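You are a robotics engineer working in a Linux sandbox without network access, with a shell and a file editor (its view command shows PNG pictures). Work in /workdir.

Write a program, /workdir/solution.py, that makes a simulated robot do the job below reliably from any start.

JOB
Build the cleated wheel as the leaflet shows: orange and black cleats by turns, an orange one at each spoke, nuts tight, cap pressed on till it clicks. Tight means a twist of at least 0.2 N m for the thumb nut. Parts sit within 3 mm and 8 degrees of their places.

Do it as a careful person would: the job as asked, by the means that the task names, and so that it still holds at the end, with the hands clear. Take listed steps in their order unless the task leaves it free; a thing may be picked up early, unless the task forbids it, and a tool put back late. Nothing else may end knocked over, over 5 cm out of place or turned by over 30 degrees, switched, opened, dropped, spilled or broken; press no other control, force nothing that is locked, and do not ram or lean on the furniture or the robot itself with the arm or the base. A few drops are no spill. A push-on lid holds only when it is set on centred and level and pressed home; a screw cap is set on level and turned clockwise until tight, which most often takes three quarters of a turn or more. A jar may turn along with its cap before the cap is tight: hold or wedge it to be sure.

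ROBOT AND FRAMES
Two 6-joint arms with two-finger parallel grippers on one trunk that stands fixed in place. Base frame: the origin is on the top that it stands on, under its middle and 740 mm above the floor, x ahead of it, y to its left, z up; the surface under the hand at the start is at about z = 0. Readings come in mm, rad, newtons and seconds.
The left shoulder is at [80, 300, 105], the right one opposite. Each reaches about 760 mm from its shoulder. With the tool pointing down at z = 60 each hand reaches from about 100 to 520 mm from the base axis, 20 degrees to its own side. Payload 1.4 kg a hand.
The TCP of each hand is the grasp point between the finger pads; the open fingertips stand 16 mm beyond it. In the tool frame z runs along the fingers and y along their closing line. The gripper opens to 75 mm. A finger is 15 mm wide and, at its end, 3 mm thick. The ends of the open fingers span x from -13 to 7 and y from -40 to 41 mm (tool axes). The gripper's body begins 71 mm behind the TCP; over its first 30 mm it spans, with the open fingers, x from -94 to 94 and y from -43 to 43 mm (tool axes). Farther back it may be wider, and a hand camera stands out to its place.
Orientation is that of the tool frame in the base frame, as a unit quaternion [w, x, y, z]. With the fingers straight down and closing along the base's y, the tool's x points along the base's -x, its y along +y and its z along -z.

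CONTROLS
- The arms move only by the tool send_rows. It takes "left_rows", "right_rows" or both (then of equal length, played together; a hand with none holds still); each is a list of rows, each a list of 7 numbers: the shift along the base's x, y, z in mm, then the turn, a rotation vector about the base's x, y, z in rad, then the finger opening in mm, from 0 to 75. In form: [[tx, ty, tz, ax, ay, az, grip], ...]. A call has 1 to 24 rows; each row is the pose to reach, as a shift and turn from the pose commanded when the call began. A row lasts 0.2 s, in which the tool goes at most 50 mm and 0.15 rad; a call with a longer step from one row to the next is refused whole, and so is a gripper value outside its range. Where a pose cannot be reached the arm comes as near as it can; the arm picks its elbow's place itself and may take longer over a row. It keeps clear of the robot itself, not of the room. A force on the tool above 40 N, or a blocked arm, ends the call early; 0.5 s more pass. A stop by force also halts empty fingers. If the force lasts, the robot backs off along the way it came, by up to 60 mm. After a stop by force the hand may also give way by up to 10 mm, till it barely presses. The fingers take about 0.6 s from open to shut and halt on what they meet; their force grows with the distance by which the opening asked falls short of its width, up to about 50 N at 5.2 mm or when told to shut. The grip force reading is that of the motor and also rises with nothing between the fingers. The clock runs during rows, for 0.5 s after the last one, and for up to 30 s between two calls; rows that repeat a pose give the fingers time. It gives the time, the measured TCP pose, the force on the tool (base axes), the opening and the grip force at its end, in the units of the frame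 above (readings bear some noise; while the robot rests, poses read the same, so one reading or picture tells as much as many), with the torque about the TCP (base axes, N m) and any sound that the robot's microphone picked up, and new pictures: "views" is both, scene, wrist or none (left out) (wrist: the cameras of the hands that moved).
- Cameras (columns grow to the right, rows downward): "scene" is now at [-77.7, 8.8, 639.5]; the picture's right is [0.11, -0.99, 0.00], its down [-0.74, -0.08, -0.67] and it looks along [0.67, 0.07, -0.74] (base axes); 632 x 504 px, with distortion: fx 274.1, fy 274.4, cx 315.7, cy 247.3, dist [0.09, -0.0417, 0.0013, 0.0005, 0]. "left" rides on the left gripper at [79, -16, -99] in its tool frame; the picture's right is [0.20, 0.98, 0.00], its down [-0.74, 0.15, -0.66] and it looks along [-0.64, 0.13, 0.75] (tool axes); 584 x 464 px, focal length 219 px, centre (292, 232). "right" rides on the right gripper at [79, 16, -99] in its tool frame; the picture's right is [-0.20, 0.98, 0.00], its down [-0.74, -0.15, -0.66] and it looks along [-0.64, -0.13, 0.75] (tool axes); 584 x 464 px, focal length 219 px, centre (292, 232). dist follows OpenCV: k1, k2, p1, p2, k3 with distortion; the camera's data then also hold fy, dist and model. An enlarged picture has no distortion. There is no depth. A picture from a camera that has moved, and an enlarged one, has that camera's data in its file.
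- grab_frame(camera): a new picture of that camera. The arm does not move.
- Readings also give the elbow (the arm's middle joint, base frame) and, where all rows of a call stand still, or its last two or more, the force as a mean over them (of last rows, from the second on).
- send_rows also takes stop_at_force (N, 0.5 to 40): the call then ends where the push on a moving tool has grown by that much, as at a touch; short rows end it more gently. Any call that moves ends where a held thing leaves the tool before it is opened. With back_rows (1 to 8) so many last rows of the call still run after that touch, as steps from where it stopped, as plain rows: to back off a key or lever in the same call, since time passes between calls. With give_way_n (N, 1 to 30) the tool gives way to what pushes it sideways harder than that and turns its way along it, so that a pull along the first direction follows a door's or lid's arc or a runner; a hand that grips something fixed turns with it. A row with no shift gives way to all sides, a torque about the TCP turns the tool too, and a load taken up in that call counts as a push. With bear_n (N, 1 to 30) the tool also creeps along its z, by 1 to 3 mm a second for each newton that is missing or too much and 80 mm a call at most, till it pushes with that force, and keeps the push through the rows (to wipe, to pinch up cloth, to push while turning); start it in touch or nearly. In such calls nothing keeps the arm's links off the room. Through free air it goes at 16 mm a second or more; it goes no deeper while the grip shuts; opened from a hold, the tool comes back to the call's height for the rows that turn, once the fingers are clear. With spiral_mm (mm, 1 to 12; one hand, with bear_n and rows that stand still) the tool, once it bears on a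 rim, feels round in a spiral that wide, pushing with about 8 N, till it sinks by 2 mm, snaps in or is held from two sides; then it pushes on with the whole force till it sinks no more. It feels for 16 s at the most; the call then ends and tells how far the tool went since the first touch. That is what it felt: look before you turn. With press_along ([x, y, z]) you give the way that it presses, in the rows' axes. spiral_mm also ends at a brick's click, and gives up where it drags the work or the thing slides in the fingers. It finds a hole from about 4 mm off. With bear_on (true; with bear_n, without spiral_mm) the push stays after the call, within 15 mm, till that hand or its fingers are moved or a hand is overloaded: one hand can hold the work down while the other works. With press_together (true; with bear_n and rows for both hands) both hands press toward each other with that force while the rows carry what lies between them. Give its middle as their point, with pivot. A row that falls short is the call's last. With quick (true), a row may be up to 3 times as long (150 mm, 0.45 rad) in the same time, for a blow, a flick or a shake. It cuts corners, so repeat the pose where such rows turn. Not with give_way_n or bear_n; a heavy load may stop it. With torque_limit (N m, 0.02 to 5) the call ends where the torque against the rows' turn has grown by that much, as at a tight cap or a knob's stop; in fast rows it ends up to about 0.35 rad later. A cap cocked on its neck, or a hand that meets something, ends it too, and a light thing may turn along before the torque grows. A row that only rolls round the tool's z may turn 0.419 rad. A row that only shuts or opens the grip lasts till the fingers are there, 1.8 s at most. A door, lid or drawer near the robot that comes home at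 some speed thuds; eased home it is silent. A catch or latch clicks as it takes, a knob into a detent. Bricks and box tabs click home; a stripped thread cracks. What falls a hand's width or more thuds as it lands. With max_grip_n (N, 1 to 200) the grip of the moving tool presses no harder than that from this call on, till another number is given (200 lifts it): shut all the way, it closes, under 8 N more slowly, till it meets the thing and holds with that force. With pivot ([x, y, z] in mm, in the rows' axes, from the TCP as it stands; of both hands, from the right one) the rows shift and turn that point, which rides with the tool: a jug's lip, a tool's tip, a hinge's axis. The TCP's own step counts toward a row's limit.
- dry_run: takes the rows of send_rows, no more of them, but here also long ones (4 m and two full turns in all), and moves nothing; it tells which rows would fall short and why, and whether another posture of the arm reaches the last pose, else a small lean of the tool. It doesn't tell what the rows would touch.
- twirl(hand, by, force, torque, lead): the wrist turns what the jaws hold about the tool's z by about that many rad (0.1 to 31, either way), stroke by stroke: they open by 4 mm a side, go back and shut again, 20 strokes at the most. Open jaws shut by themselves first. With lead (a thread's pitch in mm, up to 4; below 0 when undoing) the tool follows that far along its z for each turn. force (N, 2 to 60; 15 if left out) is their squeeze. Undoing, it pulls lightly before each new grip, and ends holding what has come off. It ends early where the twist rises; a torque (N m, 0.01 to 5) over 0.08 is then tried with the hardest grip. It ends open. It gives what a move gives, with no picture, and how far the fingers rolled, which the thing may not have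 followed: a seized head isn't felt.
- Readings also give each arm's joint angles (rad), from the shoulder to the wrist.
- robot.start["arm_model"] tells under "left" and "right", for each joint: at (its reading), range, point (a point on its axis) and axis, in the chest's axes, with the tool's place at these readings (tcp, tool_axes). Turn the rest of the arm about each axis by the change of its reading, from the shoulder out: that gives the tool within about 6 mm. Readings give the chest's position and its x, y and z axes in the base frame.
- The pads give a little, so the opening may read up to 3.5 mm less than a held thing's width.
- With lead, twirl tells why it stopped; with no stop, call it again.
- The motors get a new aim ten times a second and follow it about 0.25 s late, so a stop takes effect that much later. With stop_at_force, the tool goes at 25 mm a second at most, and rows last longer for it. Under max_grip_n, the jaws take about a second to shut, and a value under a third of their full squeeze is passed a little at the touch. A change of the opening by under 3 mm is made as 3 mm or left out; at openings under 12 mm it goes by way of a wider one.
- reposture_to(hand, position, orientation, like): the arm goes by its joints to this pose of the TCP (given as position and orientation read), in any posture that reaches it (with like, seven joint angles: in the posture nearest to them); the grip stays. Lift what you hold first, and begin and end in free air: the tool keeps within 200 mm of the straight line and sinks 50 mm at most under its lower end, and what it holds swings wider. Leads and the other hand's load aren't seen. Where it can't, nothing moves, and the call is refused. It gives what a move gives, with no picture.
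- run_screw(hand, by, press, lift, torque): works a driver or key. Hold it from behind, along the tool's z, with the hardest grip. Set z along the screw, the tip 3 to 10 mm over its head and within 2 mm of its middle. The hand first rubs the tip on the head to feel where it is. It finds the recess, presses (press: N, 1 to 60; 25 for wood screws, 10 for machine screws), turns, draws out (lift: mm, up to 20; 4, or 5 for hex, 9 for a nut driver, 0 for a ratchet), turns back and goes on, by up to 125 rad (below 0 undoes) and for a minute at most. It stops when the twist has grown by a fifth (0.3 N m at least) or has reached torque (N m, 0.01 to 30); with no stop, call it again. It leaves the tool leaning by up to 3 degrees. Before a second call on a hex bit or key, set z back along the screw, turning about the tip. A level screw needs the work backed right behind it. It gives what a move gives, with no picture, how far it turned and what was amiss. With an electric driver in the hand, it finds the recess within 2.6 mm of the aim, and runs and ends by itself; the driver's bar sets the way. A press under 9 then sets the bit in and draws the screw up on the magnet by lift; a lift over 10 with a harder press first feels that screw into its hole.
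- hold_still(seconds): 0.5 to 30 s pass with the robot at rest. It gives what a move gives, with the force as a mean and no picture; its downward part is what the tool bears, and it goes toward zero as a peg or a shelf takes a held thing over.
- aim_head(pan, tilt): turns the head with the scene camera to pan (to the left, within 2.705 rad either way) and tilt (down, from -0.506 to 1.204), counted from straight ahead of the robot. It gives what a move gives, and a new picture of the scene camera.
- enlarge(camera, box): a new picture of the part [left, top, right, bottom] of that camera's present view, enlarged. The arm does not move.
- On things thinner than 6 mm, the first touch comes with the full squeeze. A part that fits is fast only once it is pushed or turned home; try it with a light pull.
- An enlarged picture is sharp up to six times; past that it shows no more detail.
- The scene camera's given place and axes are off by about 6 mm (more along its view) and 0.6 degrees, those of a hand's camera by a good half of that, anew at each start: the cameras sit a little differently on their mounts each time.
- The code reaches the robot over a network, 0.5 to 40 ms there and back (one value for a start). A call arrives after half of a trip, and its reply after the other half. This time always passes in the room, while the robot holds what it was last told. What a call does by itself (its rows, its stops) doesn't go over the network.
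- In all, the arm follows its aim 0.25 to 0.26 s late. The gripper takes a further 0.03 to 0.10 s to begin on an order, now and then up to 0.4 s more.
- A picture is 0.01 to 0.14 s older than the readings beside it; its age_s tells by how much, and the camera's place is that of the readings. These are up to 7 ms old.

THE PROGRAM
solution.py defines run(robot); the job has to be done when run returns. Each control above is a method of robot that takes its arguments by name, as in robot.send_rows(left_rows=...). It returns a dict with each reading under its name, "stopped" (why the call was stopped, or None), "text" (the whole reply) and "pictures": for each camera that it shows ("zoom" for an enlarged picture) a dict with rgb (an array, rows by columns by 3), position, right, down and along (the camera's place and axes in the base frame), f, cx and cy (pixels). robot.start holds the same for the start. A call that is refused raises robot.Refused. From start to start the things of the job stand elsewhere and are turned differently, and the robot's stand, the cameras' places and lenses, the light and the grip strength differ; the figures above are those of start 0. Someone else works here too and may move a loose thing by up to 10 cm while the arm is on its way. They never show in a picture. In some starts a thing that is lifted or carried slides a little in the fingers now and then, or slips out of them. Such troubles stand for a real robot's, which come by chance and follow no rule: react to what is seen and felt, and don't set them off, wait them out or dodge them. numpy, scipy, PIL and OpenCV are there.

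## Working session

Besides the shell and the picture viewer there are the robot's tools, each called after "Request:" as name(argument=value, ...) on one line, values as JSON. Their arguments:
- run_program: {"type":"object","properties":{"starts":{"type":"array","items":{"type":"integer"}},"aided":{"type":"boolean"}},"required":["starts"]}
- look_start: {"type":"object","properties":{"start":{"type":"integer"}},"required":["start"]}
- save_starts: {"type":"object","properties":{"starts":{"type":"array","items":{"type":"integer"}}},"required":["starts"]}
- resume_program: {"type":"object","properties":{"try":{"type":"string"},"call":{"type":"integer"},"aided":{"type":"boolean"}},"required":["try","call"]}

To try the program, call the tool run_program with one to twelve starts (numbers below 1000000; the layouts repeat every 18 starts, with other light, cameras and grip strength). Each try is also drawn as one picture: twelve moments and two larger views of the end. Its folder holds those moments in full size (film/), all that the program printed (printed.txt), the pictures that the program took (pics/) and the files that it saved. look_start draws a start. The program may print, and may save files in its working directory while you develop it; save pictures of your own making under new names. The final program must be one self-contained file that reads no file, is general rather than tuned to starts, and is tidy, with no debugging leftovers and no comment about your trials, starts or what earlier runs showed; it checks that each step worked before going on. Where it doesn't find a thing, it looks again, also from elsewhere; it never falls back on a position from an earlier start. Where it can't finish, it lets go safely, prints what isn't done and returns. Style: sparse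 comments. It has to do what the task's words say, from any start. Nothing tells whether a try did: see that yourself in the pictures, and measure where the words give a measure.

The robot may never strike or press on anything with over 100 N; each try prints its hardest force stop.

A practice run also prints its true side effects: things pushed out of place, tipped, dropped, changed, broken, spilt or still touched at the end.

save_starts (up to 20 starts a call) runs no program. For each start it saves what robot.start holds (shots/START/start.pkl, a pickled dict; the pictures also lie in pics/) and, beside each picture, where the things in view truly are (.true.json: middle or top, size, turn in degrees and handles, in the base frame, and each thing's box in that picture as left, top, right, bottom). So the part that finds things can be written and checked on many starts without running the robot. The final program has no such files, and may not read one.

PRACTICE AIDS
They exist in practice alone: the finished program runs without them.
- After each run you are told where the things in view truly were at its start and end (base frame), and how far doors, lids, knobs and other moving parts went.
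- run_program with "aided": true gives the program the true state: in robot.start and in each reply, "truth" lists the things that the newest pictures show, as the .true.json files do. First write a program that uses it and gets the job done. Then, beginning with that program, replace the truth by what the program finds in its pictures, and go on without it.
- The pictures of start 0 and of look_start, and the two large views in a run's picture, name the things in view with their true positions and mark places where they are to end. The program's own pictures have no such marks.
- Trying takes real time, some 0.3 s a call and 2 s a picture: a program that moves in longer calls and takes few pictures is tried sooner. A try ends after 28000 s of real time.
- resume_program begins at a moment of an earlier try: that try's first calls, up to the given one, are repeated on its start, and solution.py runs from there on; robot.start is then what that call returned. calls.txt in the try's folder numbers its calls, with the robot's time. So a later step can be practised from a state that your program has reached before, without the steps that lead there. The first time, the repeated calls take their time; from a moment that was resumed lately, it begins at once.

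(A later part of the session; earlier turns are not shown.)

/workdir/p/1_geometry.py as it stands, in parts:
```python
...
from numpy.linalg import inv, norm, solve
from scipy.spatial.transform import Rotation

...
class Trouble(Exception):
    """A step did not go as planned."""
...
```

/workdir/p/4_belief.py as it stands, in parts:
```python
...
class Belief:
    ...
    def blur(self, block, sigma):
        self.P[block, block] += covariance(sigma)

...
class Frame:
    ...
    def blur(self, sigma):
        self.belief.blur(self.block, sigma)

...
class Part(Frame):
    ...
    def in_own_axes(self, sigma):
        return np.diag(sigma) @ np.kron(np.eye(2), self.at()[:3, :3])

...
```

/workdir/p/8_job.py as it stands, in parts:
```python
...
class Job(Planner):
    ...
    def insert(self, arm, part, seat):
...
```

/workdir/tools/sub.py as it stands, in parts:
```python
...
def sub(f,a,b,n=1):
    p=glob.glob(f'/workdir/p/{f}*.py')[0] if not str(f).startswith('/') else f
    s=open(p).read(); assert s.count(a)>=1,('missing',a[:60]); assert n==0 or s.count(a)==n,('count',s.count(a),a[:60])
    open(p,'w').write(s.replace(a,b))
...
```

```bash
cd /workdir && cat p/7_*.py p/8_*.py
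```

```text
# ---------------------------------------------------------------- getting about

MARGIN = 25.0


class Workspace(Scene):
    """Moves the arms without touching anything."""

    def solids(self, skip=None, floor=-2.0):
        placed = [(MOUNT, np.eye(4))] + [(part.shape, part.at()) for part in self.parts
                                        if part.found and part is not skip and part.parent not in self.arms]
        solids = [(at @ T, size) for shape, at in placed for T, size in shape.solids]
        solids.append((up(floor - 1000), (9000, 9000, 1000, 0)))
        robot = inv(self.table)[:3, 3]
        for way in (X, -X, Y, -Y):
            edge = abs(way[:2]) @ self.table_half
            if edge - robot @ way > 300:
                solids.append((self.table @ shift(way * (edge + 2000)), (2000, 2000, 2000, 0)))
        return solids

    def obstacles(self, arm):
        """What a travelling arm keeps off: the solids, the other arm and the layer in which unseen things may lie."""
        other = self.other(arm)
        centres, radii = other.balls(other.joints(), other.opening)
        return [*self.solids(floor=30 if self.stand.found else SPINDLE_TOP),
                *[(shift(centre), (0, 0, r, r)) for centre, r in zip(centres, radii) if r > 20],
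                (other.at() @ shift((-44, 0, -45)), (50, 50, 61, 0))]

    def other(self, arm):
        return self.arms[arm is self.arms[0]]

    def nearest_arm(self, point):
        return min(self.arms, key=lambda arm: norm(point - arm.base))

    @staticmethod
    def clearance(arm, q, opening, solids, load=np.zeros((0, 3))):
        """How far the fingers with their load, and the rest of the arm, are from the nearest solid, per posture."""
        centres, radii = arm.balls(q, opening)
        upper_arm, fingers = centres[:, -4:], len(load) + 2 * len(FINGER_BALLS)
        centres = np.concatenate([apply(arm.chain(q)[-1], load), centres[:, :-4]], 1)
        gaps = norm(centres[:, :, None] - upper_arm[:, None], axis=3).min(2) - 38
        gaps[:, -4:] = np.inf
        gaps = np.minimum(gaps, distances(centres, solids, 72)) - np.r_[np.zeros(len(load)), radii[:-4]]
        return gaps[:, :fingers].min(1), gaps[:, fingers:].min(1)

    def travel(self, arm, goal):
        start, solids = arm.joints(), self.obstacles(arm)
        load = apply(arm.holding(), arm.held.shape.corners) if arm.held else np.zeros((0, 3))
        opening = max(arm.opening, arm.reading('opening'))

        def drawn_back(q, rise, pull):
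            T = arm.chain(q)[-1]
            return arm.reach(shift(rise * Z + pull * unit((arm.base - T[:3, 3]) * (1, 1, 0))) @ T)

        def judge(vias):
            q = dense([start, *vias, goal], 24)
            gap = np.minimum(*self.clearance(arm, q, opening, solids, load))
            steps = norm(np.diff(q, axis=0) * (300, 300, 300, 150, 150, 80), axis=1)
            far = np.r_[0, np.cumsum(steps)]
            need = np.minimum(MARGIN, np.minimum(gap[0] + 0.2 * far, gap[-1] + 0.2 * (far[-1] - far)) - 3)
            lack = np.maximum(need - gap, 0).max()
            return far[-1] + 100 * lack, lack, gap.min() > min(gap[0], gap[-1], 8) - 4, vias

        best = judge([])
        tries = [(rise, pull, rise, pull) for rise, pull in lattice((0, 30, 70, 120), (0, 70, 150))]
        for n, (a, b, c, d) in enumerate([*tries, *RANDOM.uniform(-20, 250, (150, 4))]):
            if best[1] < 1 and (n == 0 or n >= len(tries)) or best[1] < 10 and best[2] and n > 50:
                break
            try:
                first, last = drawn_back(start, a, b), drawn_back(goal, c, d)
            except Trouble:
                continue
            choices = ([first], [last], [first, last]) if n < len(tries) else ([first, last],)
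            best = min(best, *map(judge, choices), key=lambda route: route[0])
        if not best[2]:
            raise Trouble(f'no clear way for the {arm.name} arm')
        arm.follow([*best[3], goal])

    def park(self, arm, azimuth=0.0):
        """Folds the arm up over its base, facing as near to the azimuth (outward is positive) as there is room."""
        q = np.array([(-azimuth - a, -0.35, 1.45, 1.45, np.pi / 2, 0) for a in np.arange(-1.2, 1.21, 0.1)])
        gap = np.minimum(*self.clearance(arm, q, 75, self.obstacles(arm)))
        goal = q[np.argmax(np.minimum(gap, MARGIN + 3) - abs(q[:, 0] + azimuth))]
        if norm(goal - arm.joints()) > 0.15:
            self.travel(arm, goal)

    def face(self, arm, point, distance, roll=0.0, slant=0.0):
        """Brings the hand's camera to where it sees a point beyond the fingertips, from aside by the slant."""
        self.park(self.other(arm), 0.3)
        outward = unit((point - arm.base) * (1, 1, 0))
        aside = np.cross(Z, outward)
        lean, side, yaw, factor = lattice(np.arange(-0.2, 1.3, 0.2), (-0.5, -0.25, 0, 0.25, 0.5), angles(18), (1, 1.3, 1.7)).T
        R = (turn(aside, -lean) @ turn(outward, side) @ turn(Z, yaw) @ turn(Y, np.pi))[:, :3, :3]
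        rays = R @ (-0.23, 0, 0.97) * (distance * factor)[:, None]
        q, room = arm.solve(pose(R, point - rays - R @ arm.eye.local[:3, 3]))
        cost = abs(q[:, 5] - roll) + 2 * norm(unit(rays) - unit(slant * aside - Z), axis=1) + 2 * factor + abs(side)
        order = np.argsort(np.where(room > 0.05, cost, np.inf))[:min(400, (room > 0.05).sum())]
        if len(order):
            sight = distances(point - rays[order, None] * np.linspace(0.12, 1, 30)[:, None], self.solids(self.stand))
            cost[order] += 3 * (sight.min(1) < 0)
            order = order[np.minimum(*self.clearance(arm, q[order], 75, self.obstacles(arm))) > MARGIN]
        if len(order):
            arm.opening = 75.0
            self.travel(arm, q[order[cost[order].argmin()]])
        return len(order) > 0

    def calibrate(self, arm):
        """Learns the arm's errors from views of the stand."""
        for roll in (0, 1.3, -1.3):
            if self.face(arm, self.stand.middle(), 250, roll) and self.look(arm.eye, self.stand):
                self.look(arm.eye, self.stand)
        self.park(arm)

    def likeness(self, view, eye, shape):
        """The pixels in which a fallen part may show, leaving out the found things of its colour."""
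        alike = [other for other in SHAPES if other is not PLATE] if shape is BEARING else [shape, LEAFLET]
        return self.open_view(view, eye, alike + [ORANGE, NUT, CAP])

    def locate(self, part, point):
        """Finds the pose of a part that lies anyhow near a point, from its silhouettes and then its edges."""
        shape, arm, silhouettes = part.shape, self.nearest_arm(point), []

        def picture(eye):
            view = eye.zoom(point, shape.reach + 35)
            mask = np.where(self.likeness(view, eye, shape), view.mask(shape.colours[0][0]), 0.4)
            silhouettes.append((view, eye.at(), mask))

        picture(self.head)
        for side in (1, -1):
            if self.face(arm, point, 170 + shape.reach, side * arm.sign, 0.45 * side):
                picture(arm.eye)
        attitudes = Rotation.random(120, random_state=RANDOM).as_matrix() if not shape.big else rot(np.outer(angles(60), Z))
        poses = climb(shape, pose(attitudes, point) @ shift(-shape.middle), silhouettes)[:30]
        sigma = [4, 4, 4, 0.06, 0.06, 0.1] if shape.big else [2, 2, 2, 0.08, 0.08, 0.08]
        part.put(poses[0], sigma)
        views = [(self.frame(arm.eye, part, 10), arm.eye), (silhouettes[0][0], self.head)]
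        self.choose(part, poses, sigma, views)
        part.found = max([self.measure(view, eye, part) for view, eye in views]) > 0.4 and not self.taken(part)

    def find_fallen(self, part, eye, view, tried):
        shape, colour, camera = part.shape, part.shape.colours[0][0], eye.at()
        pattern = [(colour, 10, np.vstack([circle(shape.reach * share) for share in (0.15, 0.4 if not shape.big else 0.9)])),
                   ('not ' + colour, 10, circle(shape.reach + 14))]
        points = []
        for T in spots(view, camera, pattern, [0], self.likeness(view, eye, shape), 2):
            ray = np.linspace(T[:3, 3] + 10 * Z, camera[:3, 3], 150)[:100]
            points.append(ray[self.in_sight(view, eye, ray).argmax()])
        for point in points:
            if not part.found and sum(norm(point - other) < 25 for other in tried) < 2:
                tried.append(point)
                self.locate(part, point)

    def search(self, parts):
        """Looks for parts with the head, then with the hands' cameras wherever the table has been seen least."""
        within = (abs(apply(inv(self.table), GRID)[..., :2]) < self.table_half - 20).all(2)
        unseen = 1.0 * within * (np.min([norm(GRID - arm.base, axis=2) for arm in self.arms], 0) < 600)
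        tried = []
        for azimuth in [0, 1.0, -0.6] + [None] * 12:
            eyes = [self.head]
            if azimuth is None:
                point = GRID[cheapest(-cv2.GaussianBlur(unseen, (0, 0), 8) * (distances(GRID + Z, self.solids()) > 0))]
                unseen[norm(GRID - point, axis=2) < 80] *= 0.3
                arm = self.nearest_arm(point)
                eyes = [arm.eye, self.head] * self.face(arm, point, 280)
            else:
                for arm in self.arms:
                    self.park(arm, azimuth)
            for eye in eyes:
                view = eye.whole()
                sharp = (norm(GRID - eye.at()[:3, 3], axis=2) < 450) | (eye is self.head)
                unseen *= 1 - 0.7 * sharp * overhead(view, eye.at(), self.open_view(view, eye, SHAPES), 10)
                for part in parts:
                    if not part.found and (part.shape.big or not part.lost):
                        self.find(part, eye, view)
                    if not part.found and part.lost:
                        self.find_fallen(part, eye, view, tried)
                if all(part.found for part in parts):
                    return
        raise Trouble('cannot find the ' + ', '.join(part.shape.name for part in parts if not part.found))

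    def survey(self):
        self.find(self.leaflet, self.head, self.head.first)
        for arm in self.arms:
            self.park(arm)
        self.find(self.leaflet, self.head, self.head.whole())
        self.search([self.leaflet, self.stand, self.drum])
        for arm in self.arms:
            self.calibrate(arm)
        self.search(self.parts[3:10])
# ---------------------------------------------------------------- the job

NUDGED = np.array([8, 8, 0, 0, 0, 0.1])
SLIPPED = np.array([2.5, 2.5, 3, 0.07, 0.07, 0.1])
RAISED = np.array([0, 0, 10, 0, 0, 0])
GRIPPED = [0.7, 0.7, 0.4, 0.012, 0.012, 0.03]
SEATED = [0.4, 0.4, 0.3, 0.003, 0.003, 0.01]
FINGER_ROOM = 14
REGRIP_COST = 2.0
FLEX = 0.45  # mm by which the readings overstate the travel, per newton
TIGHT = 0.24  # N m, with the wrist's own friction


class Seat:
    """Where a part belongs on its holder.

    over, entry and release are heights above that place: to come in at, to first meet the holder at, to let go at.
    """

    def __init__(self, holder, T, over, entry, release=0.0, push_fit=False):
        self.holder, self.local = holder, T
        self.over, self.entry, self.release, self.push_fit = over, entry, release, push_fit

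    def at(self, x=None):
        return self.holder.at(x) @ self.local


class Planner(Workspace):
    """Chooses arms and grips, and places on the table to change them at."""

    def strain(self, arm, part, holds, poses, heights, least_room=0.05):
        """The cost per pose, symmetry and hold, with the part raised by each height; infinite where it won't do."""
        tools = np.reshape(poses, (-1, 1, 1, 4, 4)) @ part.shape.symmetry[:, None] @ holds.poses
        tilt = np.arccos(np.clip(-tools[..., 2, 2], -1, 1))
        cost, solids = np.full(tilt.shape, np.inf), self.solids(part)
        downward = np.argwhere(tilt < 1.1)
        q, room = arm.solve(up(heights)[:, None] @ tools[tuple(downward.T)])
        room = room.min(0)
        reachable = np.flatnonzero(room > least_room)
        for first in range(0, len(reachable), 500):
            n = reachable[first:first + 500]
            i = tuple(downward[n].T)
            fingers, hand = self.clearance(arm, q[0, n], holds.widths[i[2]] + FINGER_ROOM, solids)
            strain = 0.06 / room[n] + 1 / np.maximum(fingers, 0.5) + 6 / np.maximum(hand, 3) + tilt[i] * (0.5 + 2 * tilt[i])
            cost[i] = np.where((fingers > 0) & (hand > 4), strain, np.inf)
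        return cost

    def picking(self, part, poses):
        """The cost per arm, pose, symmetry and grip."""
        return np.array([self.strain(arm, part, part.shape.grips, poses, [0, 15]) for arm in self.arms])

    def seating(self, arm, part, holds, seat, least_room=0.05):
        cost = self.strain(arm, part, holds, seat.at(), [seat.release, seat.over], least_room)[0]
        return np.where(abs(holds.poses[:, 2, 2]) > np.cos(0.76), cost, np.inf)

    def finishing(self, part, seat):
        """The cost per arm and grip of going straight to the seat."""
        grips = part.shape.grips
        return np.array([self.seating(arm, part, grips, seat).min(0) + grips.costs for arm in self.arms])

    def rests(self, part):
        """Poses for the part on free places of the table, handy for either arm or for both."""
        points = GRID[::6, ::6].reshape(-1, 3)
        edge = (self.table_half - abs(apply(inv(self.table), points)[:, :2])).min(1)
        gap = np.minimum(distances(points + Z, self.solids(part, -1000), 130), edge)
        far = np.array([abs(norm((points - arm.base)[:, :2], axis=1) - 300) for arm in self.arms])
        chosen = []
        for cost in [far.max(0)] * 3 + [far[0], far[1]] * 3:
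            cost = np.where(gap > part.shape.reach + 15, cost - 2 * gap, np.inf)
            if np.isfinite(cost).any():
                chosen.append(shift(points[cost.argmin()]) @ turn(Z, angles(12))[:, None] @ np.array(part.shape.rests))
                gap[norm(points - points[cost.argmin()], axis=1) < 70] = 0
        return np.reshape(chosen, (-1, 4, 4))

    def outlook(self, part, seat, rests):
        """The cost of finishing by way of the rests: per arm and grip when held, and per rest."""
        at_rest = self.picking(part, rests).min(2)
        held = direct = self.finishing(part, seat)
        for _ in range(4):
            resting = (at_rest + held[:, None]).min((0, 2)) + REGRIP_COST
            held = np.minimum(direct, (at_rest + resting[:, None]).min(1, initial=np.inf) + part.shape.grips.costs)
        return held, resting

    def choose_grip(self, part, seat):
        picking = self.picking(part, part.at())[:, 0]
        cost = picking + self.finishing(part, seat)[:, None]
        if cost.min() > picking.min() + REGRIP_COST + 1 or np.isinf(cost.min()):
            cost = picking + self.outlook(part, seat, self.rests(part))[0][:, None]
        if np.isinf(cost.min()):
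            raise Trouble(f'no way to take the {part.shape.name}')
        a, s, k = cheapest(cost)
        self.note('PLAN', part.shape.name, cost.min().round(2), self.arms[a].name, k, np.degrees(np.arccos(-part.shape.grips.poses[k][2, 2])).round())
        return self.arms[a], part.shape.symmetry[s] @ part.shape.grips.poses[k], part.shape.grips.widths[k]

    def choose_place(self, arm, part, seat, regrip):
        """Where the held part goes next: a pose on the table, or None for its seat."""
        hold = Holds([inv(arm.holding())])
        hold.widths += arm.reading('opening') - 4
        cost, place = self.seating(arm, part, hold, seat, 0.02), None
        if regrip or np.isinf(cost.min()):
            rests = self.rests(part)
            cost = self.strain(arm, part, hold, rests, [3, 15])[..., 0] + self.outlook(part, seat, rests)[1][:, None]
            if not np.isfinite(cost).any():
                raise Trouble(f'no place to set the {part.shape.name} down')
            cost, place = cost[cheapest(cost)[0]], rests[cheapest(cost)[0]]
        part.attach(arm, np.zeros(6), inv(part.shape.symmetry[cost.argmin()]))
        return place

    def choose_pair(self, parts, seats):
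        """Matches like parts to their seats and gives the pair that is hardest, while there is still most room."""
        picking = np.array([self.picking(part, part.at()).min((1, 2)) for part in parts])
        finishing = np.array([self.finishing(parts[0], seat) for seat in seats])
        cost = np.minimum((picking[:, None] + finishing).min((2, 3)), 10)
        i, k = max(zip(*linear_sum_assignment(cost)), key=lambda pair: cost[pair] * (cost[pair] < 10))
        return parts[i], seats[k]


class Job(Planner):
    def approach(self, arm, T, opening, height):
        self.park(self.other(arm), 0.3)
        arm.opening = opening
        self.travel(arm, arm.reach(up(height) @ T))

    def pick(self, part, arm, grip, width):
        self.approach(arm, part.at() @ grip, width + FINGER_ROOM, 50)
        if part.parent is self.rack:
            self.look(arm.eye, self.rack, NUDGED)
        for height in (22, 0):
            if not self.look(arm.eye, part, part.in_own_axes(NUDGED)):
                part.lose()
                raise Trouble(f'the {part.shape.name} is not where it was')
            arm.glide(up(height) @ part.at() @ grip)
        self.look(arm.eye, part)
        arm.creep(part.at() @ grip, 10 * Z, 1.5)
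        arm.grip(0)
        if abs(arm.reading('opening') - width + 1.2) > 3.5:
            raise Trouble(f'missed the {part.shape.name}')
        part.attach(arm, GRIPPED)
        part.local = shift(-Y * (part.local @ grip)[1, 3]) @ part.local
        arm.held = part
        arm.glide(up(60) @ arm.at())
        self.look(arm.eye, part, SLIPPED)

    def let_go(self, arm, T, sigma, holder=None):
        arm.grip(arm.reading('opening') + 11)
        arm.held.put(T, sigma, holder)
        arm.held = None
        arm.glide(up(50) @ arm.at())
        self.belief.fade(arm.slack, 0, SLACK)

    def set_down(self, arm, part, T):
        self.note('SETDOWN', T[:3].round(2).tolist())
        self.travel(arm, arm.reach(up(50) @ T @ inv(arm.holding())))
        self.look(arm.eye, part, SLIPPED)
        arm.carry(up(10) @ T)
        self.look(arm.eye, part, SLIPPED)
        arm.carry(up(-3) @ T, 20, push=0)
        self.let_go(arm, T, np.zeros(6))
        part.blur(part.in_own_axes([2, 2, 0.5, 0.01, 0.01, 0.05]))

    def look_at_wheel(self, eye):
        view = self.frame(eye, self.stand, 0)
        for part in (self.stand, self.drum, self.plate):
            if part.seat or part is self.stand:
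                self.measure(view, eye, part)

    def miss(self, arm, part, seat, both_eyes=True):
        """Looks how far the held part is from its seat."""
        part.blur([0.15, 0.15, 0.15, 0.003, 0.003, 0.005])
        self.look_at_wheel(arm.eye)
        if not self.look(arm.eye, part, SLIPPED):
            self.look(arm.eye, part, 2.5 * SLIPPED)
        if both_eyes and self.in_sight(self.head.first, self.head, apply(part.at(), part.shape.body), part).mean() > 0.3:
            self.look(self.head, part)
        miss = untwist(part.seen_from(seat)())
        self.note('miss', miss * (1, 1, 1, 1000, 1000, 1000))
        return miss

    def align(self, arm, part, seat, goal, tolerance):
        for n in range(4):
            miss = self.miss(arm, part, seat, n == 0) - np.r_[goal, 0, 0, 0]
            if abs(miss[2]) < 3.5 and norm(miss[:2]) < (1.5 + 0.2 * n) * tolerance:
                return
            if norm(miss[:3]) > 4 or norm(miss[3:]) > 0.02 or norm(miss[:2]) > 1.5:
                arm.carry(seat.at() @ shift(goal), 40)
            arm.creep(seat.at() @ shift(goal) @ inv(arm.holding()), arm.holding()[:3, 3], tolerance)

    def sink(self, arm, seat, contact, most):
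        """Pushes down along the seat's axis, harder whenever nothing gives. contact is the part's pose in the tool."""
        def height():
            return (inv(seat.at()) @ arm.at() @ contact)[2, 3]

        force = 0
        while force <= most and not arm.snapped and height() > -3 - FLEX * (force + 5):
            before = height()
            arm.glide(seat.at() @ up(before - 6) @ inv(contact), 20, push=force)
            self.note('SINK', force, height().round(1), arm.reading('contact_force'))
            force += 3 * (before - height() < 3)
        arm.bear(arm.q, 0)

    def insert(self, arm, part, seat):
        self.travel(arm, arm.reach(seat.at() @ up(seat.over + 10) @ inv(arm.holding())))
        self.align(arm, part, seat, seat.over * Z, 3)
        caught = max(seat.entry - 12, (seat.entry + seat.release) / 2)
        for attempt in range(8):
            offset = level([polar(0.6 * np.sqrt(max(attempt - 1, 0)), 2.4 * attempt)], 0)[0]
            arm.carry(seat.at() @ shift(offset + (seat.entry + 5) * Z), 40)
            self.belief.fade(arm.slack, attempt == 0, SLACK)
            self.align(arm, part, seat, offset + (seat.entry + 4.5) * Z, 0.5)
            arm.carry(seat.at() @ shift(offset + (seat.entry - 12) * Z), 20, push=0)
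            self.note('PECK', untwist(part.seen_from(seat)()) * (1, 1, 1, 1000, 1000, 1000))
            if seat.push_fit:
                self.sink(arm, seat, arm.holding(), 18)
            elif seat.release + 2 < part.seen_from(seat)()[2, 3] < seat.entry - 6.5:
                arm.carry(seat.at() @ up(seat.release - 4), 30, push=0)
            self.belief.blur(arm.slack, [1.5, 1.5, 2.5, 0.012, 0.012, 0.012])
            miss = self.miss(arm, part, seat)
            if arm.snapped or miss[2] < caught or seat.push_fit and norm(miss[:2]) < 1 and miss[2] < seat.entry - 1:
                break
            if abs(miss[2] - seat.entry) < 3:
                # It stands on the rim, which tells its height and so its depth in the picture.
                on_rim = up(seat.entry - 0.2 - miss[2]) @ twist(miss)
                self.belief.update(part.seen_from(seat), on_rim, covariance([1e3, 1e3, 0.3, 10, 10, 10]))
                self.note('RIM', untwist(part.seen_from(seat)()) * (1, 1, 1, 1000, 1000, 1000))
        else:
            raise Trouble(f'the {part.shape.name} does not go in')
        part.seat = seat
        self.let_go(arm, seat.local @ up(seat.release * (part.shape is NUT)), SEATED, seat.holder)

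    def height(self, part):
        """Looks how high a part stands on its seat."""
        arm = min(self.arms, key=lambda arm: norm(arm.at()[:3, 3] - part.middle()))
        for roll in (None, 0):
            if roll is None or self.face(arm, part.middle(), 200, roll):
                self.look_at_wheel(arm.eye)
                if sum(self.look(eye, part, RAISED) for eye in (arm.eye, self.head)) > 0.45:
                    self.note('SEATED', untwist(part.seen_from(part.seat)()) * (1, 1, 1, 1000, 1000, 1000))
                    return part.seen_from(part.seat)()[2, 3]
        part.lose()
        raise Trouble(f'the {part.shape.name} is not in its place')

    def stroke(self, arm, nut):
        """The postures on the nut along the longest clockwise stroke."""
        T = nut.at() @ turn(Z, -angles(72))
        q, room = arm.solve(T @ NUT.grips.poses[0] @ inv(twist(self.belief.x[arm.slack])))
        fingers, hand = self.clearance(arm, q, 38, self.solids(nut))
        good = (room > 0.025) & (fingers > 1) & (hand > 10)
        lengths = [np.roll(good, -first).argmin() for first in range(72)]
        return np.roll(q, -np.argmax(lengths), 0)[:max(lengths)]

    def tighten(self, nut):
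        """Runs a nut down with a light grip, then turns it with the full grip till the twist shows that it is tight."""
        arm = max(self.arms, key=lambda arm: len(self.stroke(arm, nut)) - norm(nut.middle() - arm.base) / 100)
        q = self.stroke(arm, nut)
        if len(q) < 10:
            raise Trouble('no room to turn a thumb nut')
        grip = inv(nut.at()) @ arm.chain(q[len(q) // 2])[-1]
        self.approach(arm, nut.at() @ grip, 38, 30)
        self.look_at_wheel(arm.eye)
        arm.glide(nut.at() @ grip)
        down = False
        for _ in range(6 + 500 // len(q)):
            q = self.stroke(arm, nut)
            arm.follow(q[abs(q[:, 5] - arm.joints()[5]).argmin()::-1], rate=1.6)
            arm.grip(0, 200 if down else 30)
            twists = []
            for posture in q[1:9 * down]:
                arm.follow([posture], push=0)
                twists.append(arm.reading('moment')[2])
            if down:
                self.note('TWISTS', np.array(twists), arm.reading('grip_force'))
            if down and np.mean(twists[-5:]) > TIGHT:
                arm.grip(38)
                arm.glide(up(50) @ arm.at())
                return
            arm.follow(q[8 * down:], push=0, rate=1.6)
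            down = arm.reading('moment')[2] > 0.11
            self.note('STROKE', len(q), arm.reading('moment'), nut.seen_from(nut.seat)()[2, 3].round(1))
            nut.local = nut.local @ up(-np.clip(nut.seen_from(nut.seat)()[2, 3], 0, (len(q) - 1) / 72))
            arm.grip(36)
        raise Trouble('a thumb nut does not get tight')

    def press(self, part):
        """Presses a part down its seat with the fingertips."""
        pushes = part.shape.pushes
        cost = np.array([self.strain(arm, part, pushes, part.at(), [5, 10])[0] + pushes.costs for arm in self.arms])
        if np.isinf(cost.min()):
            raise Trouble(f'no room to press the {part.shape.name}')
        a, s, k = cheapest(cost)
        arm, push = self.arms[a], part.shape.symmetry[s] @ pushes.poses[k]
        self.approach(arm, part.at() @ push, pushes.widths[k], 25)
        self.look_at_wheel(arm.eye)
        arm.glide(up(6) @ part.at() @ push, 40)
        arm.creep(up(6) @ part.at() @ push, TIP * Z, 0.7)
        self.sink(arm, part.seat, inv(push), 33 if part.seat.push_fit else 6)
        arm.glide(up(40) @ arm.at())
        arm.grip(50)

    def settle(self, part):
        """Checks a part that was let go on its seat, and brings it home."""
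        if part.shape is NUT:
            self.height(part)
            self.tighten(part)
        for _ in range(4):
            if self.height(part) < 2 and (part is not self.cap or any(arm.snapped for arm in self.arms)):
                return
            self.press(part)
        raise Trouble(f'the {part.shape.name} does not go home')

    def back_off(self, part, seat):
        """Gets the hands clear after a trouble. A part that has left the fingers over its seat may have dropped in."""
        for arm in self.arms:
            if arm.held:
                arm.grip(0)
            if arm.held and arm.reading('opening') < 3:
                arm.held = None
                self.check_seat(part, seat, seat.over + 15) or part.lose()
            if arm.at()[2, 3] < 200:
                if not arm.held:
                    arm.grip(arm.reading('opening') + 10)
                arm.glide(up(50) @ arm.at())
                self.belief.fade(arm.slack, 0, SLACK)

    @staticmethod
    def check_seat(part, seat, height):
        """Takes a part that is in line with its seat, below a height, to be on it."""
        T = part.seen_from(seat)() @ part.shape.symmetry
        miss = untwist(T)
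        if ((norm(miss[:, :2], axis=1) < 4) & (abs(miss[:, 2]) < height) & (norm(miss[:, 3:], axis=1) < 0.2)).any():
            part.put(seat.local, SEATED, seat.holder)
            part.seat = seat
        return part.seat

    def bring(self, part, seat, regrip):
        if not part.found:
            self.search([part])
            self.check_seat(part, seat, seat.entry - 5)
        for _ in range(5):
            if part.seat:
                return self.settle(part)
            if part.parent not in self.arms:
                self.pick(part, *self.choose_grip(part, seat))
                regrip = False
            place = self.choose_place(part.parent, part, seat, regrip)
            if place is None:
                self.insert(part.parent, part, seat)
            else:
                self.set_down(part.parent, part, place)
        raise Trouble(f'no grip brings the {part.shape.name} to its place')

    def install(self, parts, seats):
        parts, seats = list(parts), list(seats)
        while parts:
            part, seat = self.choose_pair(parts, seats)
            for attempt in itertools.count():
                try:
                    if attempt:
                        self.back_off(part, seat)
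                    self.bring(part, seat, attempt > 1)
                    break
                except Trouble as trouble:
                    self.note('TROUBLE', trouble)
                    if attempt == 6:
                        raise
            parts.remove(part)
            seats.remove(seat)
            self.note('CK', self)

    def steps(self):
        slots = [Seat(self.drum, turn(Z, angle) @ shift(66 * X), 54, 46, 24) for angle in angles(12)]
        return [([self.drum], [Seat(self.stand, up(34), 92, 66.5)]),
                (self.cleats[:6], slots[1::2]),
                (self.cleats[6:], slots[::2]),
                ([self.plate], [Seat(self.stand, up(80), 46, 20.5)]),
                (self.nuts, [Seat(self.stand, shift((*stud, 84)), 30, 16.5, 6) for stud in STUDS]),
                ([self.bearing], [Seat(self.stand, up(84), 46, 36, push_fit=True)]),
                ([self.cap], [Seat(self.stand, up(110), 20, 9.5, push_fit=True)])]

    def build(self):
        self.survey()
        self.note('CK', self)
        for parts, seats in self.steps():
            self.install(parts, seats)

    def note(self, *words):
        pass
```

```bash
cd /workdir && for f in tools/dbg.py tools/full.py tools/load.py tools/sub.py tools/lg.py tools/ov.py tools/seated.py tools/side.py tmp/t1.py; do echo "### $f"; cat $f; done
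```

```text
### tools/dbg.py
"""dev hooks: logging, overlays, checkpoints"""
import sys,time,pickle,os,traceback
sys.path.insert(0,'/workdir/tools')
from load import load
S=load()
import numpy as np,cv2
np.set_printoptions(precision=2,suppress=True,linewidth=200)
K=np.array([1,1,1,1e3,1e3,1e3])
class St: n=0; pic=0; truth=[]; t0=time.process_time(); last=None; rows=[]; m=[]
def log(*a):
    with open('log.txt','a') as f: print(f'[{St.n}]',*a,file=f)
class Rob:
    def __init__(s,r): s.r=r; s.start=r.start; s.Refused=r.Refused
    def __getattr__(s,name):
        f=getattr(s.r,name)
        def call(**k):
            St.n+=1
            r=f(**k)
            if r.get('truth'): St.truth=r['truth']
            x=[l for l in r['text'].split('\n') if l and not l.startswith(('left_','right_','time_s','chest','head pan')) and 'joints allow' not in l and 'of its own' not in l]
            if x and name not in('enlarge','grab_frame'): log(name,x,r.get('stopped'))
            return r
        return call
def wrap(cls,name,after=None,before=None):
    f=getattr(cls,name)
    def g(s,*a,**k):
        if before: before(s,*a,**k)
        r=f(s,*a,**k)
        if after: after(s,r,*a,**k)
        return r
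    setattr(cls,name,g)
def fit_after(v,r,edges,T,x,prior,w): St.last=(edges,T@S.twist(r[0]),r[2])
wrap(S.View,'fit',fit_after)
def overlay(view,tag):
    edges,T,sup=St.last
    im=view.rgb.clip(0,255).astype('u1').copy()
    for p,a in zip(view.pixel(S.apply(T,edges[:,:3])),sup):
        cv2.circle(im,tuple(int(v) for v in np.clip(np.round(p*16),-1e6,1e6)),16,(0,255,0) if a>.3 else (255,0,255),-1,cv2.LINE_AA,4)
    os.makedirs('ov',exist_ok=True); St.pic+=1
    cv2.imwrite(f'ov/{St.pic:03d}.jpg',im[...,::-1],[1,88])
def xyz(T): return np.r_[T[:3,3],np.degrees(np.arctan2(T[1,0],T[0,0])),np.degrees(np.arccos(min(1,T[2,2])))].round(1)
def match_after(s,r,view,eye,part,loose=None):
    if r[1] is None: log('  match',eye.name,part.shape.name,'hidden'); return
    overlay(view,''); T,x,info,prior=r[1]
    St.m.append(dict(k=St.pic,n=St.n,eye=eye.name,name=part.shape.name,T=T,x=x,info=info,f=view.f,c=view.centre,given=view.given,gain=view.gain,cam=eye.at(),held=isinstance(part.parent,S.Arm),sup=r[0],q={a.name:(a.q,a.play) for a in s.arms},fingers=[a.at()@F for a in s.arms for F in a.fingers()]))
    log(f'  match#{St.pic}',eye.name,part.shape.name,'loose'*(loose is not None),f'sup {r[0]:.2f} col {s.coloured:.2f} n {len(St.last[0])} chi {x@prior@x:.1f}',(x*K).round(1))
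wrap(S.Scene,'match',match_after)
def fing_after(s,r,arm,view): overlay(view,''); log(f'fingers#{St.pic}',arm.name,St.last[2].mean().round(2),s.belief.x[arm.eye.block]*K)
wrap(S.Scene,'measure_fingers',fing_after)
wrap(S.Scene,'find',lambda s,r,part,eye,view:log('find',part.shape.name,eye.name,r,xyz(part.at())))
def follow_before(s,w,*a,**k): St.q0=s.joints(); St.sag=s.sag.copy()
def follow_after(s,r,w,speed=200,push=None,**k):
    free=push is None
    T=s.chain(np.array(w[-1]))[-1]; A=s.chain(s.joints())[-1]
    St.rows.append((St.n,s.name,St.q0,np.array(w),s.joints(),s.solve(s.aim)[0],s.q,St.sag,free,s.reading('contact_force'),s.reading('moment')))
    log('  move',s.name,len(w),T[:3,3].round(0),'err',(A-T)[:3,3].round(1),((s.joints()-w[-1])*1e3).round(0),'F',s.reading('contact_force'))
wrap(S.Arm,'follow',follow_after,follow_before)
SH={v.name:v for v in vars(S).values() if isinstance(v,S.Shape)}
def save(job,name):
    class P(pickle.Pickler):
        def persistent_id(s,o):
            if isinstance(o,S.Shape): return o.name
            if isinstance(o,Rob): return 'ROB'
    for e in [job.head]+[a.eye for a in job.arms]:
        v=e.first; v.rgb=v.tone=None; v.blurs={}; v.maps={}; v.masks={}
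    os.makedirs('ck',exist_ok=True)
    with open(f'ck/{St.n}.pkl','wb') as f: P(f).dump((job,St.n))
    log('CHECKPOINT',name,St.n,f'cpu {time.process_time()-St.t0:.0f}')
def restore(path,rob):
    class U(pickle.Unpickler):
        def persistent_load(s,i): return rob if i=='ROB' else SH[i]
    job,St.n=U(open(path,'rb')).load(); return job
def guard(f):
    def run(robot):
        try: f(Rob(robot))
        except Exception: log(traceback.format_exc()); print(traceback.format_exc()[-900:])
        pickle.dump(St.rows,open('rows.pkl','wb')); pickle.dump(St.m,open('m.pkl','wb')); log(f'cpu {time.process_time()-St.t0:.0f}')
    return run
S.Arm.note=S.Job.note=lambda s,*a:log(*a)
wrap(S.Arm,'grip',lambda s,r,*a,**k:log('  grip',s.name,a,s.reading('opening'),s.reading('grip_force')))
S.Job.note=lambda s,*a:save(s,'') if a[0]=='CK' else log(*a)

wrap(S.Workspace,'locate',lambda s,r,part,p:log('LOCATE',part.shape.name,p.round(),part.found,part.middle().round(1),part.at()[:3,2].round(2)))
def rest(job):
    """goes on from a checkpoint"""
    for parts,seats in job.steps():
        done=[p for p in parts if p.seat]
        job.install([p for p in parts if not p.seat],[s for s in seats if not any(np.allclose(s.local,p.seat.local) for p in done)])
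### tools/full.py
import sys; sys.path.insert(0,'/workdir/tools')
def run(robot):
    import dbg
    from dbg import S,log,np,K,cv2
    @dbg.guard
    def main(r):
        job=S.Job(r); job.build()
        for a in job.arms: job.park(a)
        job.head.whole(); log('DONE'); print('DONE')
    main(robot)
### tools/load.py
import glob,sys,types,os
def load(upto='9'):
    m=types.ModuleType('sol'); sys.modules['sol']=m
    for f in sorted(glob.glob('/workdir/p/[0-9]*.py')):
        if os.path.basename(f)[0]<=upto: exec(compile(open(f).read(),f,'exec'),m.__dict__)
    return m
### tools/sub.py
import glob
def sub(f,a,b,n=1):
    p=glob.glob(f'/workdir/p/{f}*.py')[0] if not str(f).startswith('/') else f
    s=open(p).read(); assert s.count(a)>=1,('missing',a[:60]); assert n==0 or s.count(a)==n,('count',s.count(a),a[:60])
    open(p,'w').write(s.replace(a,b))
def between(f,a,b,new):
    p=glob.glob(f'/workdir/p/{f}*.py')[0] if not str(f).startswith('/') else f
    s=open(p).read(); i=s.index(a); j=s.index(b,i+1) if b else len(s)
    open(p,'w').write(s[:i]+new+s[j:])
### tools/lg.py
import sys,glob,re
d=glob.glob(f'/workdir/runs/{sys.argv[1]}')[0]; a,b=int(sys.argv[2]),int(sys.argv[3]); pat=sys.argv[4] if len(sys.argv)>4 else ''
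for l in open(d+'/log.txt'):
    m=re.match(r'\[(\d+)\]',l)
    if m and a<=int(m[1])<=b and (not re.search(pat[1:],l) if pat.startswith('!') else re.search(pat,l)): print(re.sub(r'\.(?=[ \]])','',re.sub(r'\[ ','[',re.sub(' +',' ',l.rstrip())))[:190])
### tools/ov.py
import sys,glob; sys.path.insert(0,'/workdir/tools')
from mont import mont
d=glob.glob(f'/workdir/runs/{sys.argv[1]}*')[0]
mont([f'{d}/ov/{int(k):03d}.jpg' for k in sys.argv[4:]],'/workdir/tmp/a.png',int(sys.argv[2]),float(sys.argv[3]))
### tools/seated.py
import re,glob,sys,collections
D=collections.defaultdict(list)
for f in sorted(glob.glob(f'/workdir/runs/{sys.argv[1]}*/log.txt')):
    L=open(f).read().split('\n')
    for i,l in enumerate(L):
        if 'SEATED' in l:
            n=int(re.match(r'\[(\d+)',l)[1]); s={}
            for m in L[i-4:i]:
                g=re.match(r'\[(\d+)\] +match\S* (\w+) (.*?) +(loose )?(sup (\S+)|hidden)',m)
                if g and int(g[1])>=n-1: s['h' if g[2]=='scene' else 'a']=g[6] or '--'; name=g[3]
            D[name].append(s.get('a','').replace('0.','')+'/'+s.get('h','').replace('0.',''))
for k,v in D.items(): print(k,' '.join(sorted(v)))
### tools/side.py
from dbg import S,log,np,cv2
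def aimcam(job,a,p,dist,want):
    q=S.RANDOM.uniform(S.LOW+.1,S.HIGH-.1,(150000,6)); q[:,0]=S.RANDOM.uniform(-.5,1.5,len(q))
    C=a.chain(q)[-1]@a.eye.local; v=p-C[:,:3,3]; d=S.norm(v,axis=1)
    cost=abs(d-dist)/100+3*(1-(S.unit(v)*C[:,:3,2]).sum(1))+want(S.unit(v))
    i=np.argsort(cost)[:400]; q=q[i]
    g=np.minimum(*job.clearance(a,q,75,job.solids(a)))
    q2,room=a.solve(a.chain(q)[-1])
    job.travel(a,q[(g>40)&(room>.1)&(S.norm(q2-q,axis=1)<.01)][0])
def shot(e,p,rad,n):
    v=e.zoom(p,rad); im=v.rgb[...,::-1].clip(0,255).astype('u1')
    if e.at()[2,1]>0: im=im[::-1,::-1]
    cv2.imwrite(f'p{n}.jpg',im)
### tmp/t1.py
import sys,time; sys.path.insert(0,'/workdir/tools')
import os; os.chdir('/workdir/tmp')
import dbg; from dbg import S,np
for run,n in (('034_start4',2),):
    import glob
    f=sorted(glob.glob(f'/workdir/runs/{run}/ck/*.pkl'),key=lambda f:int(f.split('/')[-1][:-4]))[1]
    job=dbg.restore(f,None); S.Job.note=lambda s,*a:print(*a)
    for parts,seats in job.steps()[1:]:
        t=time.time()
        print([job.picking(p,p.at()).min().round(2) for p in parts])
        p,s=job.choose_pair(parts,seats); print(p.middle(),time.time()-t); job.choose_grip(p,s); print(time.time()-t)
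        R=job.rests(p); h,r=job.outlook(p,s,R); print('outlook',time.time()-t,R.reshape(-1,12,len(p.shape.rests),4,4)[:,0,0,:2,3].round().tolist(),r.reshape(-1,12,len(p.shape.rests)).min(1).T)
        if len(h[0])<30: print(h)
```

```bash
cd /workdir && sed -i 's/^from scipy.spatial.transform import Rotation/from scipy.optimize import linear_sum_assignment\nfrom scipy.spatial.transform import Rotation/' p/1_geometry.py && python3 tmp/t1.py 2>&1 | tail -70
```

```text
[np.float64(0.69), np.float64(0.51), np.float64(0.42), np.float64(0.4), np.float64(0.4), np.float64(0.39)]
[ 369.76 -183.97   26.5 ] 0.21092653274536133
PLAN orange cleat 1.49 right 17 10.0
0.2337024211883545
outlook 1.0331847667694092 [[136.0, 84.0], [112.0, -12.0], [208.0, 108.0], [280.0, 132.0], [136.0, -516.0], [208.0, 540.0], [208.0, -540.0], [136.0, 540.0], [64.0, -516.0]] [[ 3.18  3.16  3.2   3.64  3.16  4.55  3.16  4.56  3.16]
 [10.53 10.53 10.47 10.47 10.52 10.54 10.49 10.56 10.52]]
[np.float64(0.38), np.float64(0.37), np.float64(0.38), np.float64(0.37), np.float64(0.37), np.float64(0.37)]
[ 266.95 -332.06   26.52] 0.11571455001831055
PLAN black cleat 1.21 right 3 10.0
0.12958455085754395
outlook 0.6698813438415527 [[138.0, 84.0], [114.0, -12.0], [210.0, 108.0], [282.0, 132.0], [138.0, -516.0], [210.0, 540.0], [210.0, -540.0], [138.0, 540.0], [66.0, -516.0]] [[ 3.18  3.16  3.21  3.25  3.16  3.25  3.16  3.25  3.16]
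 [10.23 10.21 10.15 10.15 10.15 10.22 10.17 10.21 10.17]]
[np.float64(0.45)]
[401.05 457.14   3.9 ] 0.028880834579467773
PLAN clamp plate 1.82 left 20 20.0
0.04899954795837402
outlook 0.916398286819458 [[148.0, 84.0], [220.0, 108.0], [292.0, 108.0], [268.0, 516.0], [148.0, -516.0], [340.0, 492.0], [76.0, -516.0], [196.0, 540.0], [436.0, -492.0]] [[3.19 3.23 3.28 3.81 3.16 3.8  3.16 3.81 3.21]]
[np.float64(0.47), np.float64(0.39), np.float64(0.47)]
[ 287.62 -467.45   12.57] 0.08933258056640625
PLAN thumb nut 1.16 right 0 0.0
0.11126041412353516
outlook 1.4605886936187744 [[148.0, 84.0], [124.0, -12.0], [220.0, 108.0], [292.0, 132.0], [148.0, -516.0], [220.0, 540.0], [220.0, -540.0], [148.0, 540.0], [76.0, -516.0]] [[3.09 3.06 3.12 3.31 3.05 3.59 3.06 3.6  3.05]
 [7.18 7.21 7.14 7.12 7.13 7.13 7.15 7.14 7.14]]
[[ 3.46  1.29  0.84  1.08  1.38  1.75  5.25  5.87  7.6   1.88  5.21  5.59  7.55   inf  9.52 10.15   inf  9.44  9.91 11.07]
 [ 0.69  0.62  0.79  1.06  1.38  1.75  5.25  5.87  7.59  1.82  5.17  5.55  7.54   inf  9.18  9.78   inf  9.25  9.65 10.64]]
[np.float64(0.38)]
[271.07 363.27  11.  ] 0.029979705810546875
PLAN bearing 1.69 left 2 20.0
0.051209449768066406
outlook 1.398723840713501 [[148.0, 84.0], [124.0, -12.0], [220.0, 108.0], [292.0, 132.0], [148.0, -516.0], [220.0, 540.0], [220.0, -540.0], [316.0, 276.0], [76.0, -516.0]] [[3.15 3.13 3.17 3.42 3.13 3.67 3.14 3.68 3.13]
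 [6.39 6.82 6.35 6.33 6.35 6.34 6.36 6.33 6.35]]
[[3.53 3.64 0.9  1.1  1.39 1.76 5.36 6.14 6.76 1.89 5.3  5.73 6.72  inf 8.6  8.98 9.83 8.51 8.91 9.45]
 [0.81 0.63 0.81 1.08 1.39 1.77 5.37 6.15 6.77 1.87 5.28 5.7  6.72  inf 8.22 8.57 9.34 8.33 8.63 9.07]]
[np.float64(0.5)]
[419.56 184.59   8.  ] 0.034337759017944336
PLAN cap 1.77 left 2 20.0
0.05785059928894043
outlook 1.47005295753479 [[148.0, 84.0], [124.0, -12.0], [220.0, 108.0], [340.0, 204.0], [148.0, -516.0], [316.0, 132.0], [220.0, -540.0], [220.0, 540.0], [76.0, -516.0]] [[3.18 3.16 3.21 3.77 3.15 3.5  3.15 3.78 3.15]
 [7.01 7.15 6.96 6.96 6.96 6.98 6.99 6.97 6.98]]
[[ 3.65  3.78  0.88  1.1   1.4   1.77  6.48  8.94  7.42  1.89  5.91  9.    7.38   inf  9.24  9.79   inf  9.17  9.6  10.52]
 [ 0.69  0.62  0.8   1.08  1.39  1.77  6.49  8.95  7.41  1.84  5.87  8.98  7.36   inf  8.98  9.52   inf  9.05  9.43 10.28]]
```

```bash
cd /workdir && cat > tmp/p1.py <<'E'
import sys; sys.path.insert(0,'/workdir/tools')
from sub import *
sub(8,"""            raise Trouble(f'missed the {part.shape.name}')
""","""            part.blur(part.in_own_axes(NUDGED / 2))
            raise Trouble(f'missed the {part.shape.name}')
""")
E
python3 tmp/p1.py; cp tools/full.py solution.py; cat solution.py
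```

```text
import sys; sys.path.insert(0,'/workdir/tools')
def run(robot):
    import dbg
    from dbg import S,log,np,K,cv2
    @dbg.guard
    def main(r):
        job=S.Job(r); job.build()
        for a in job.arms: job.park(a)
        job.head.whole(); log('DONE'); print('DONE')
    main(robot)
```

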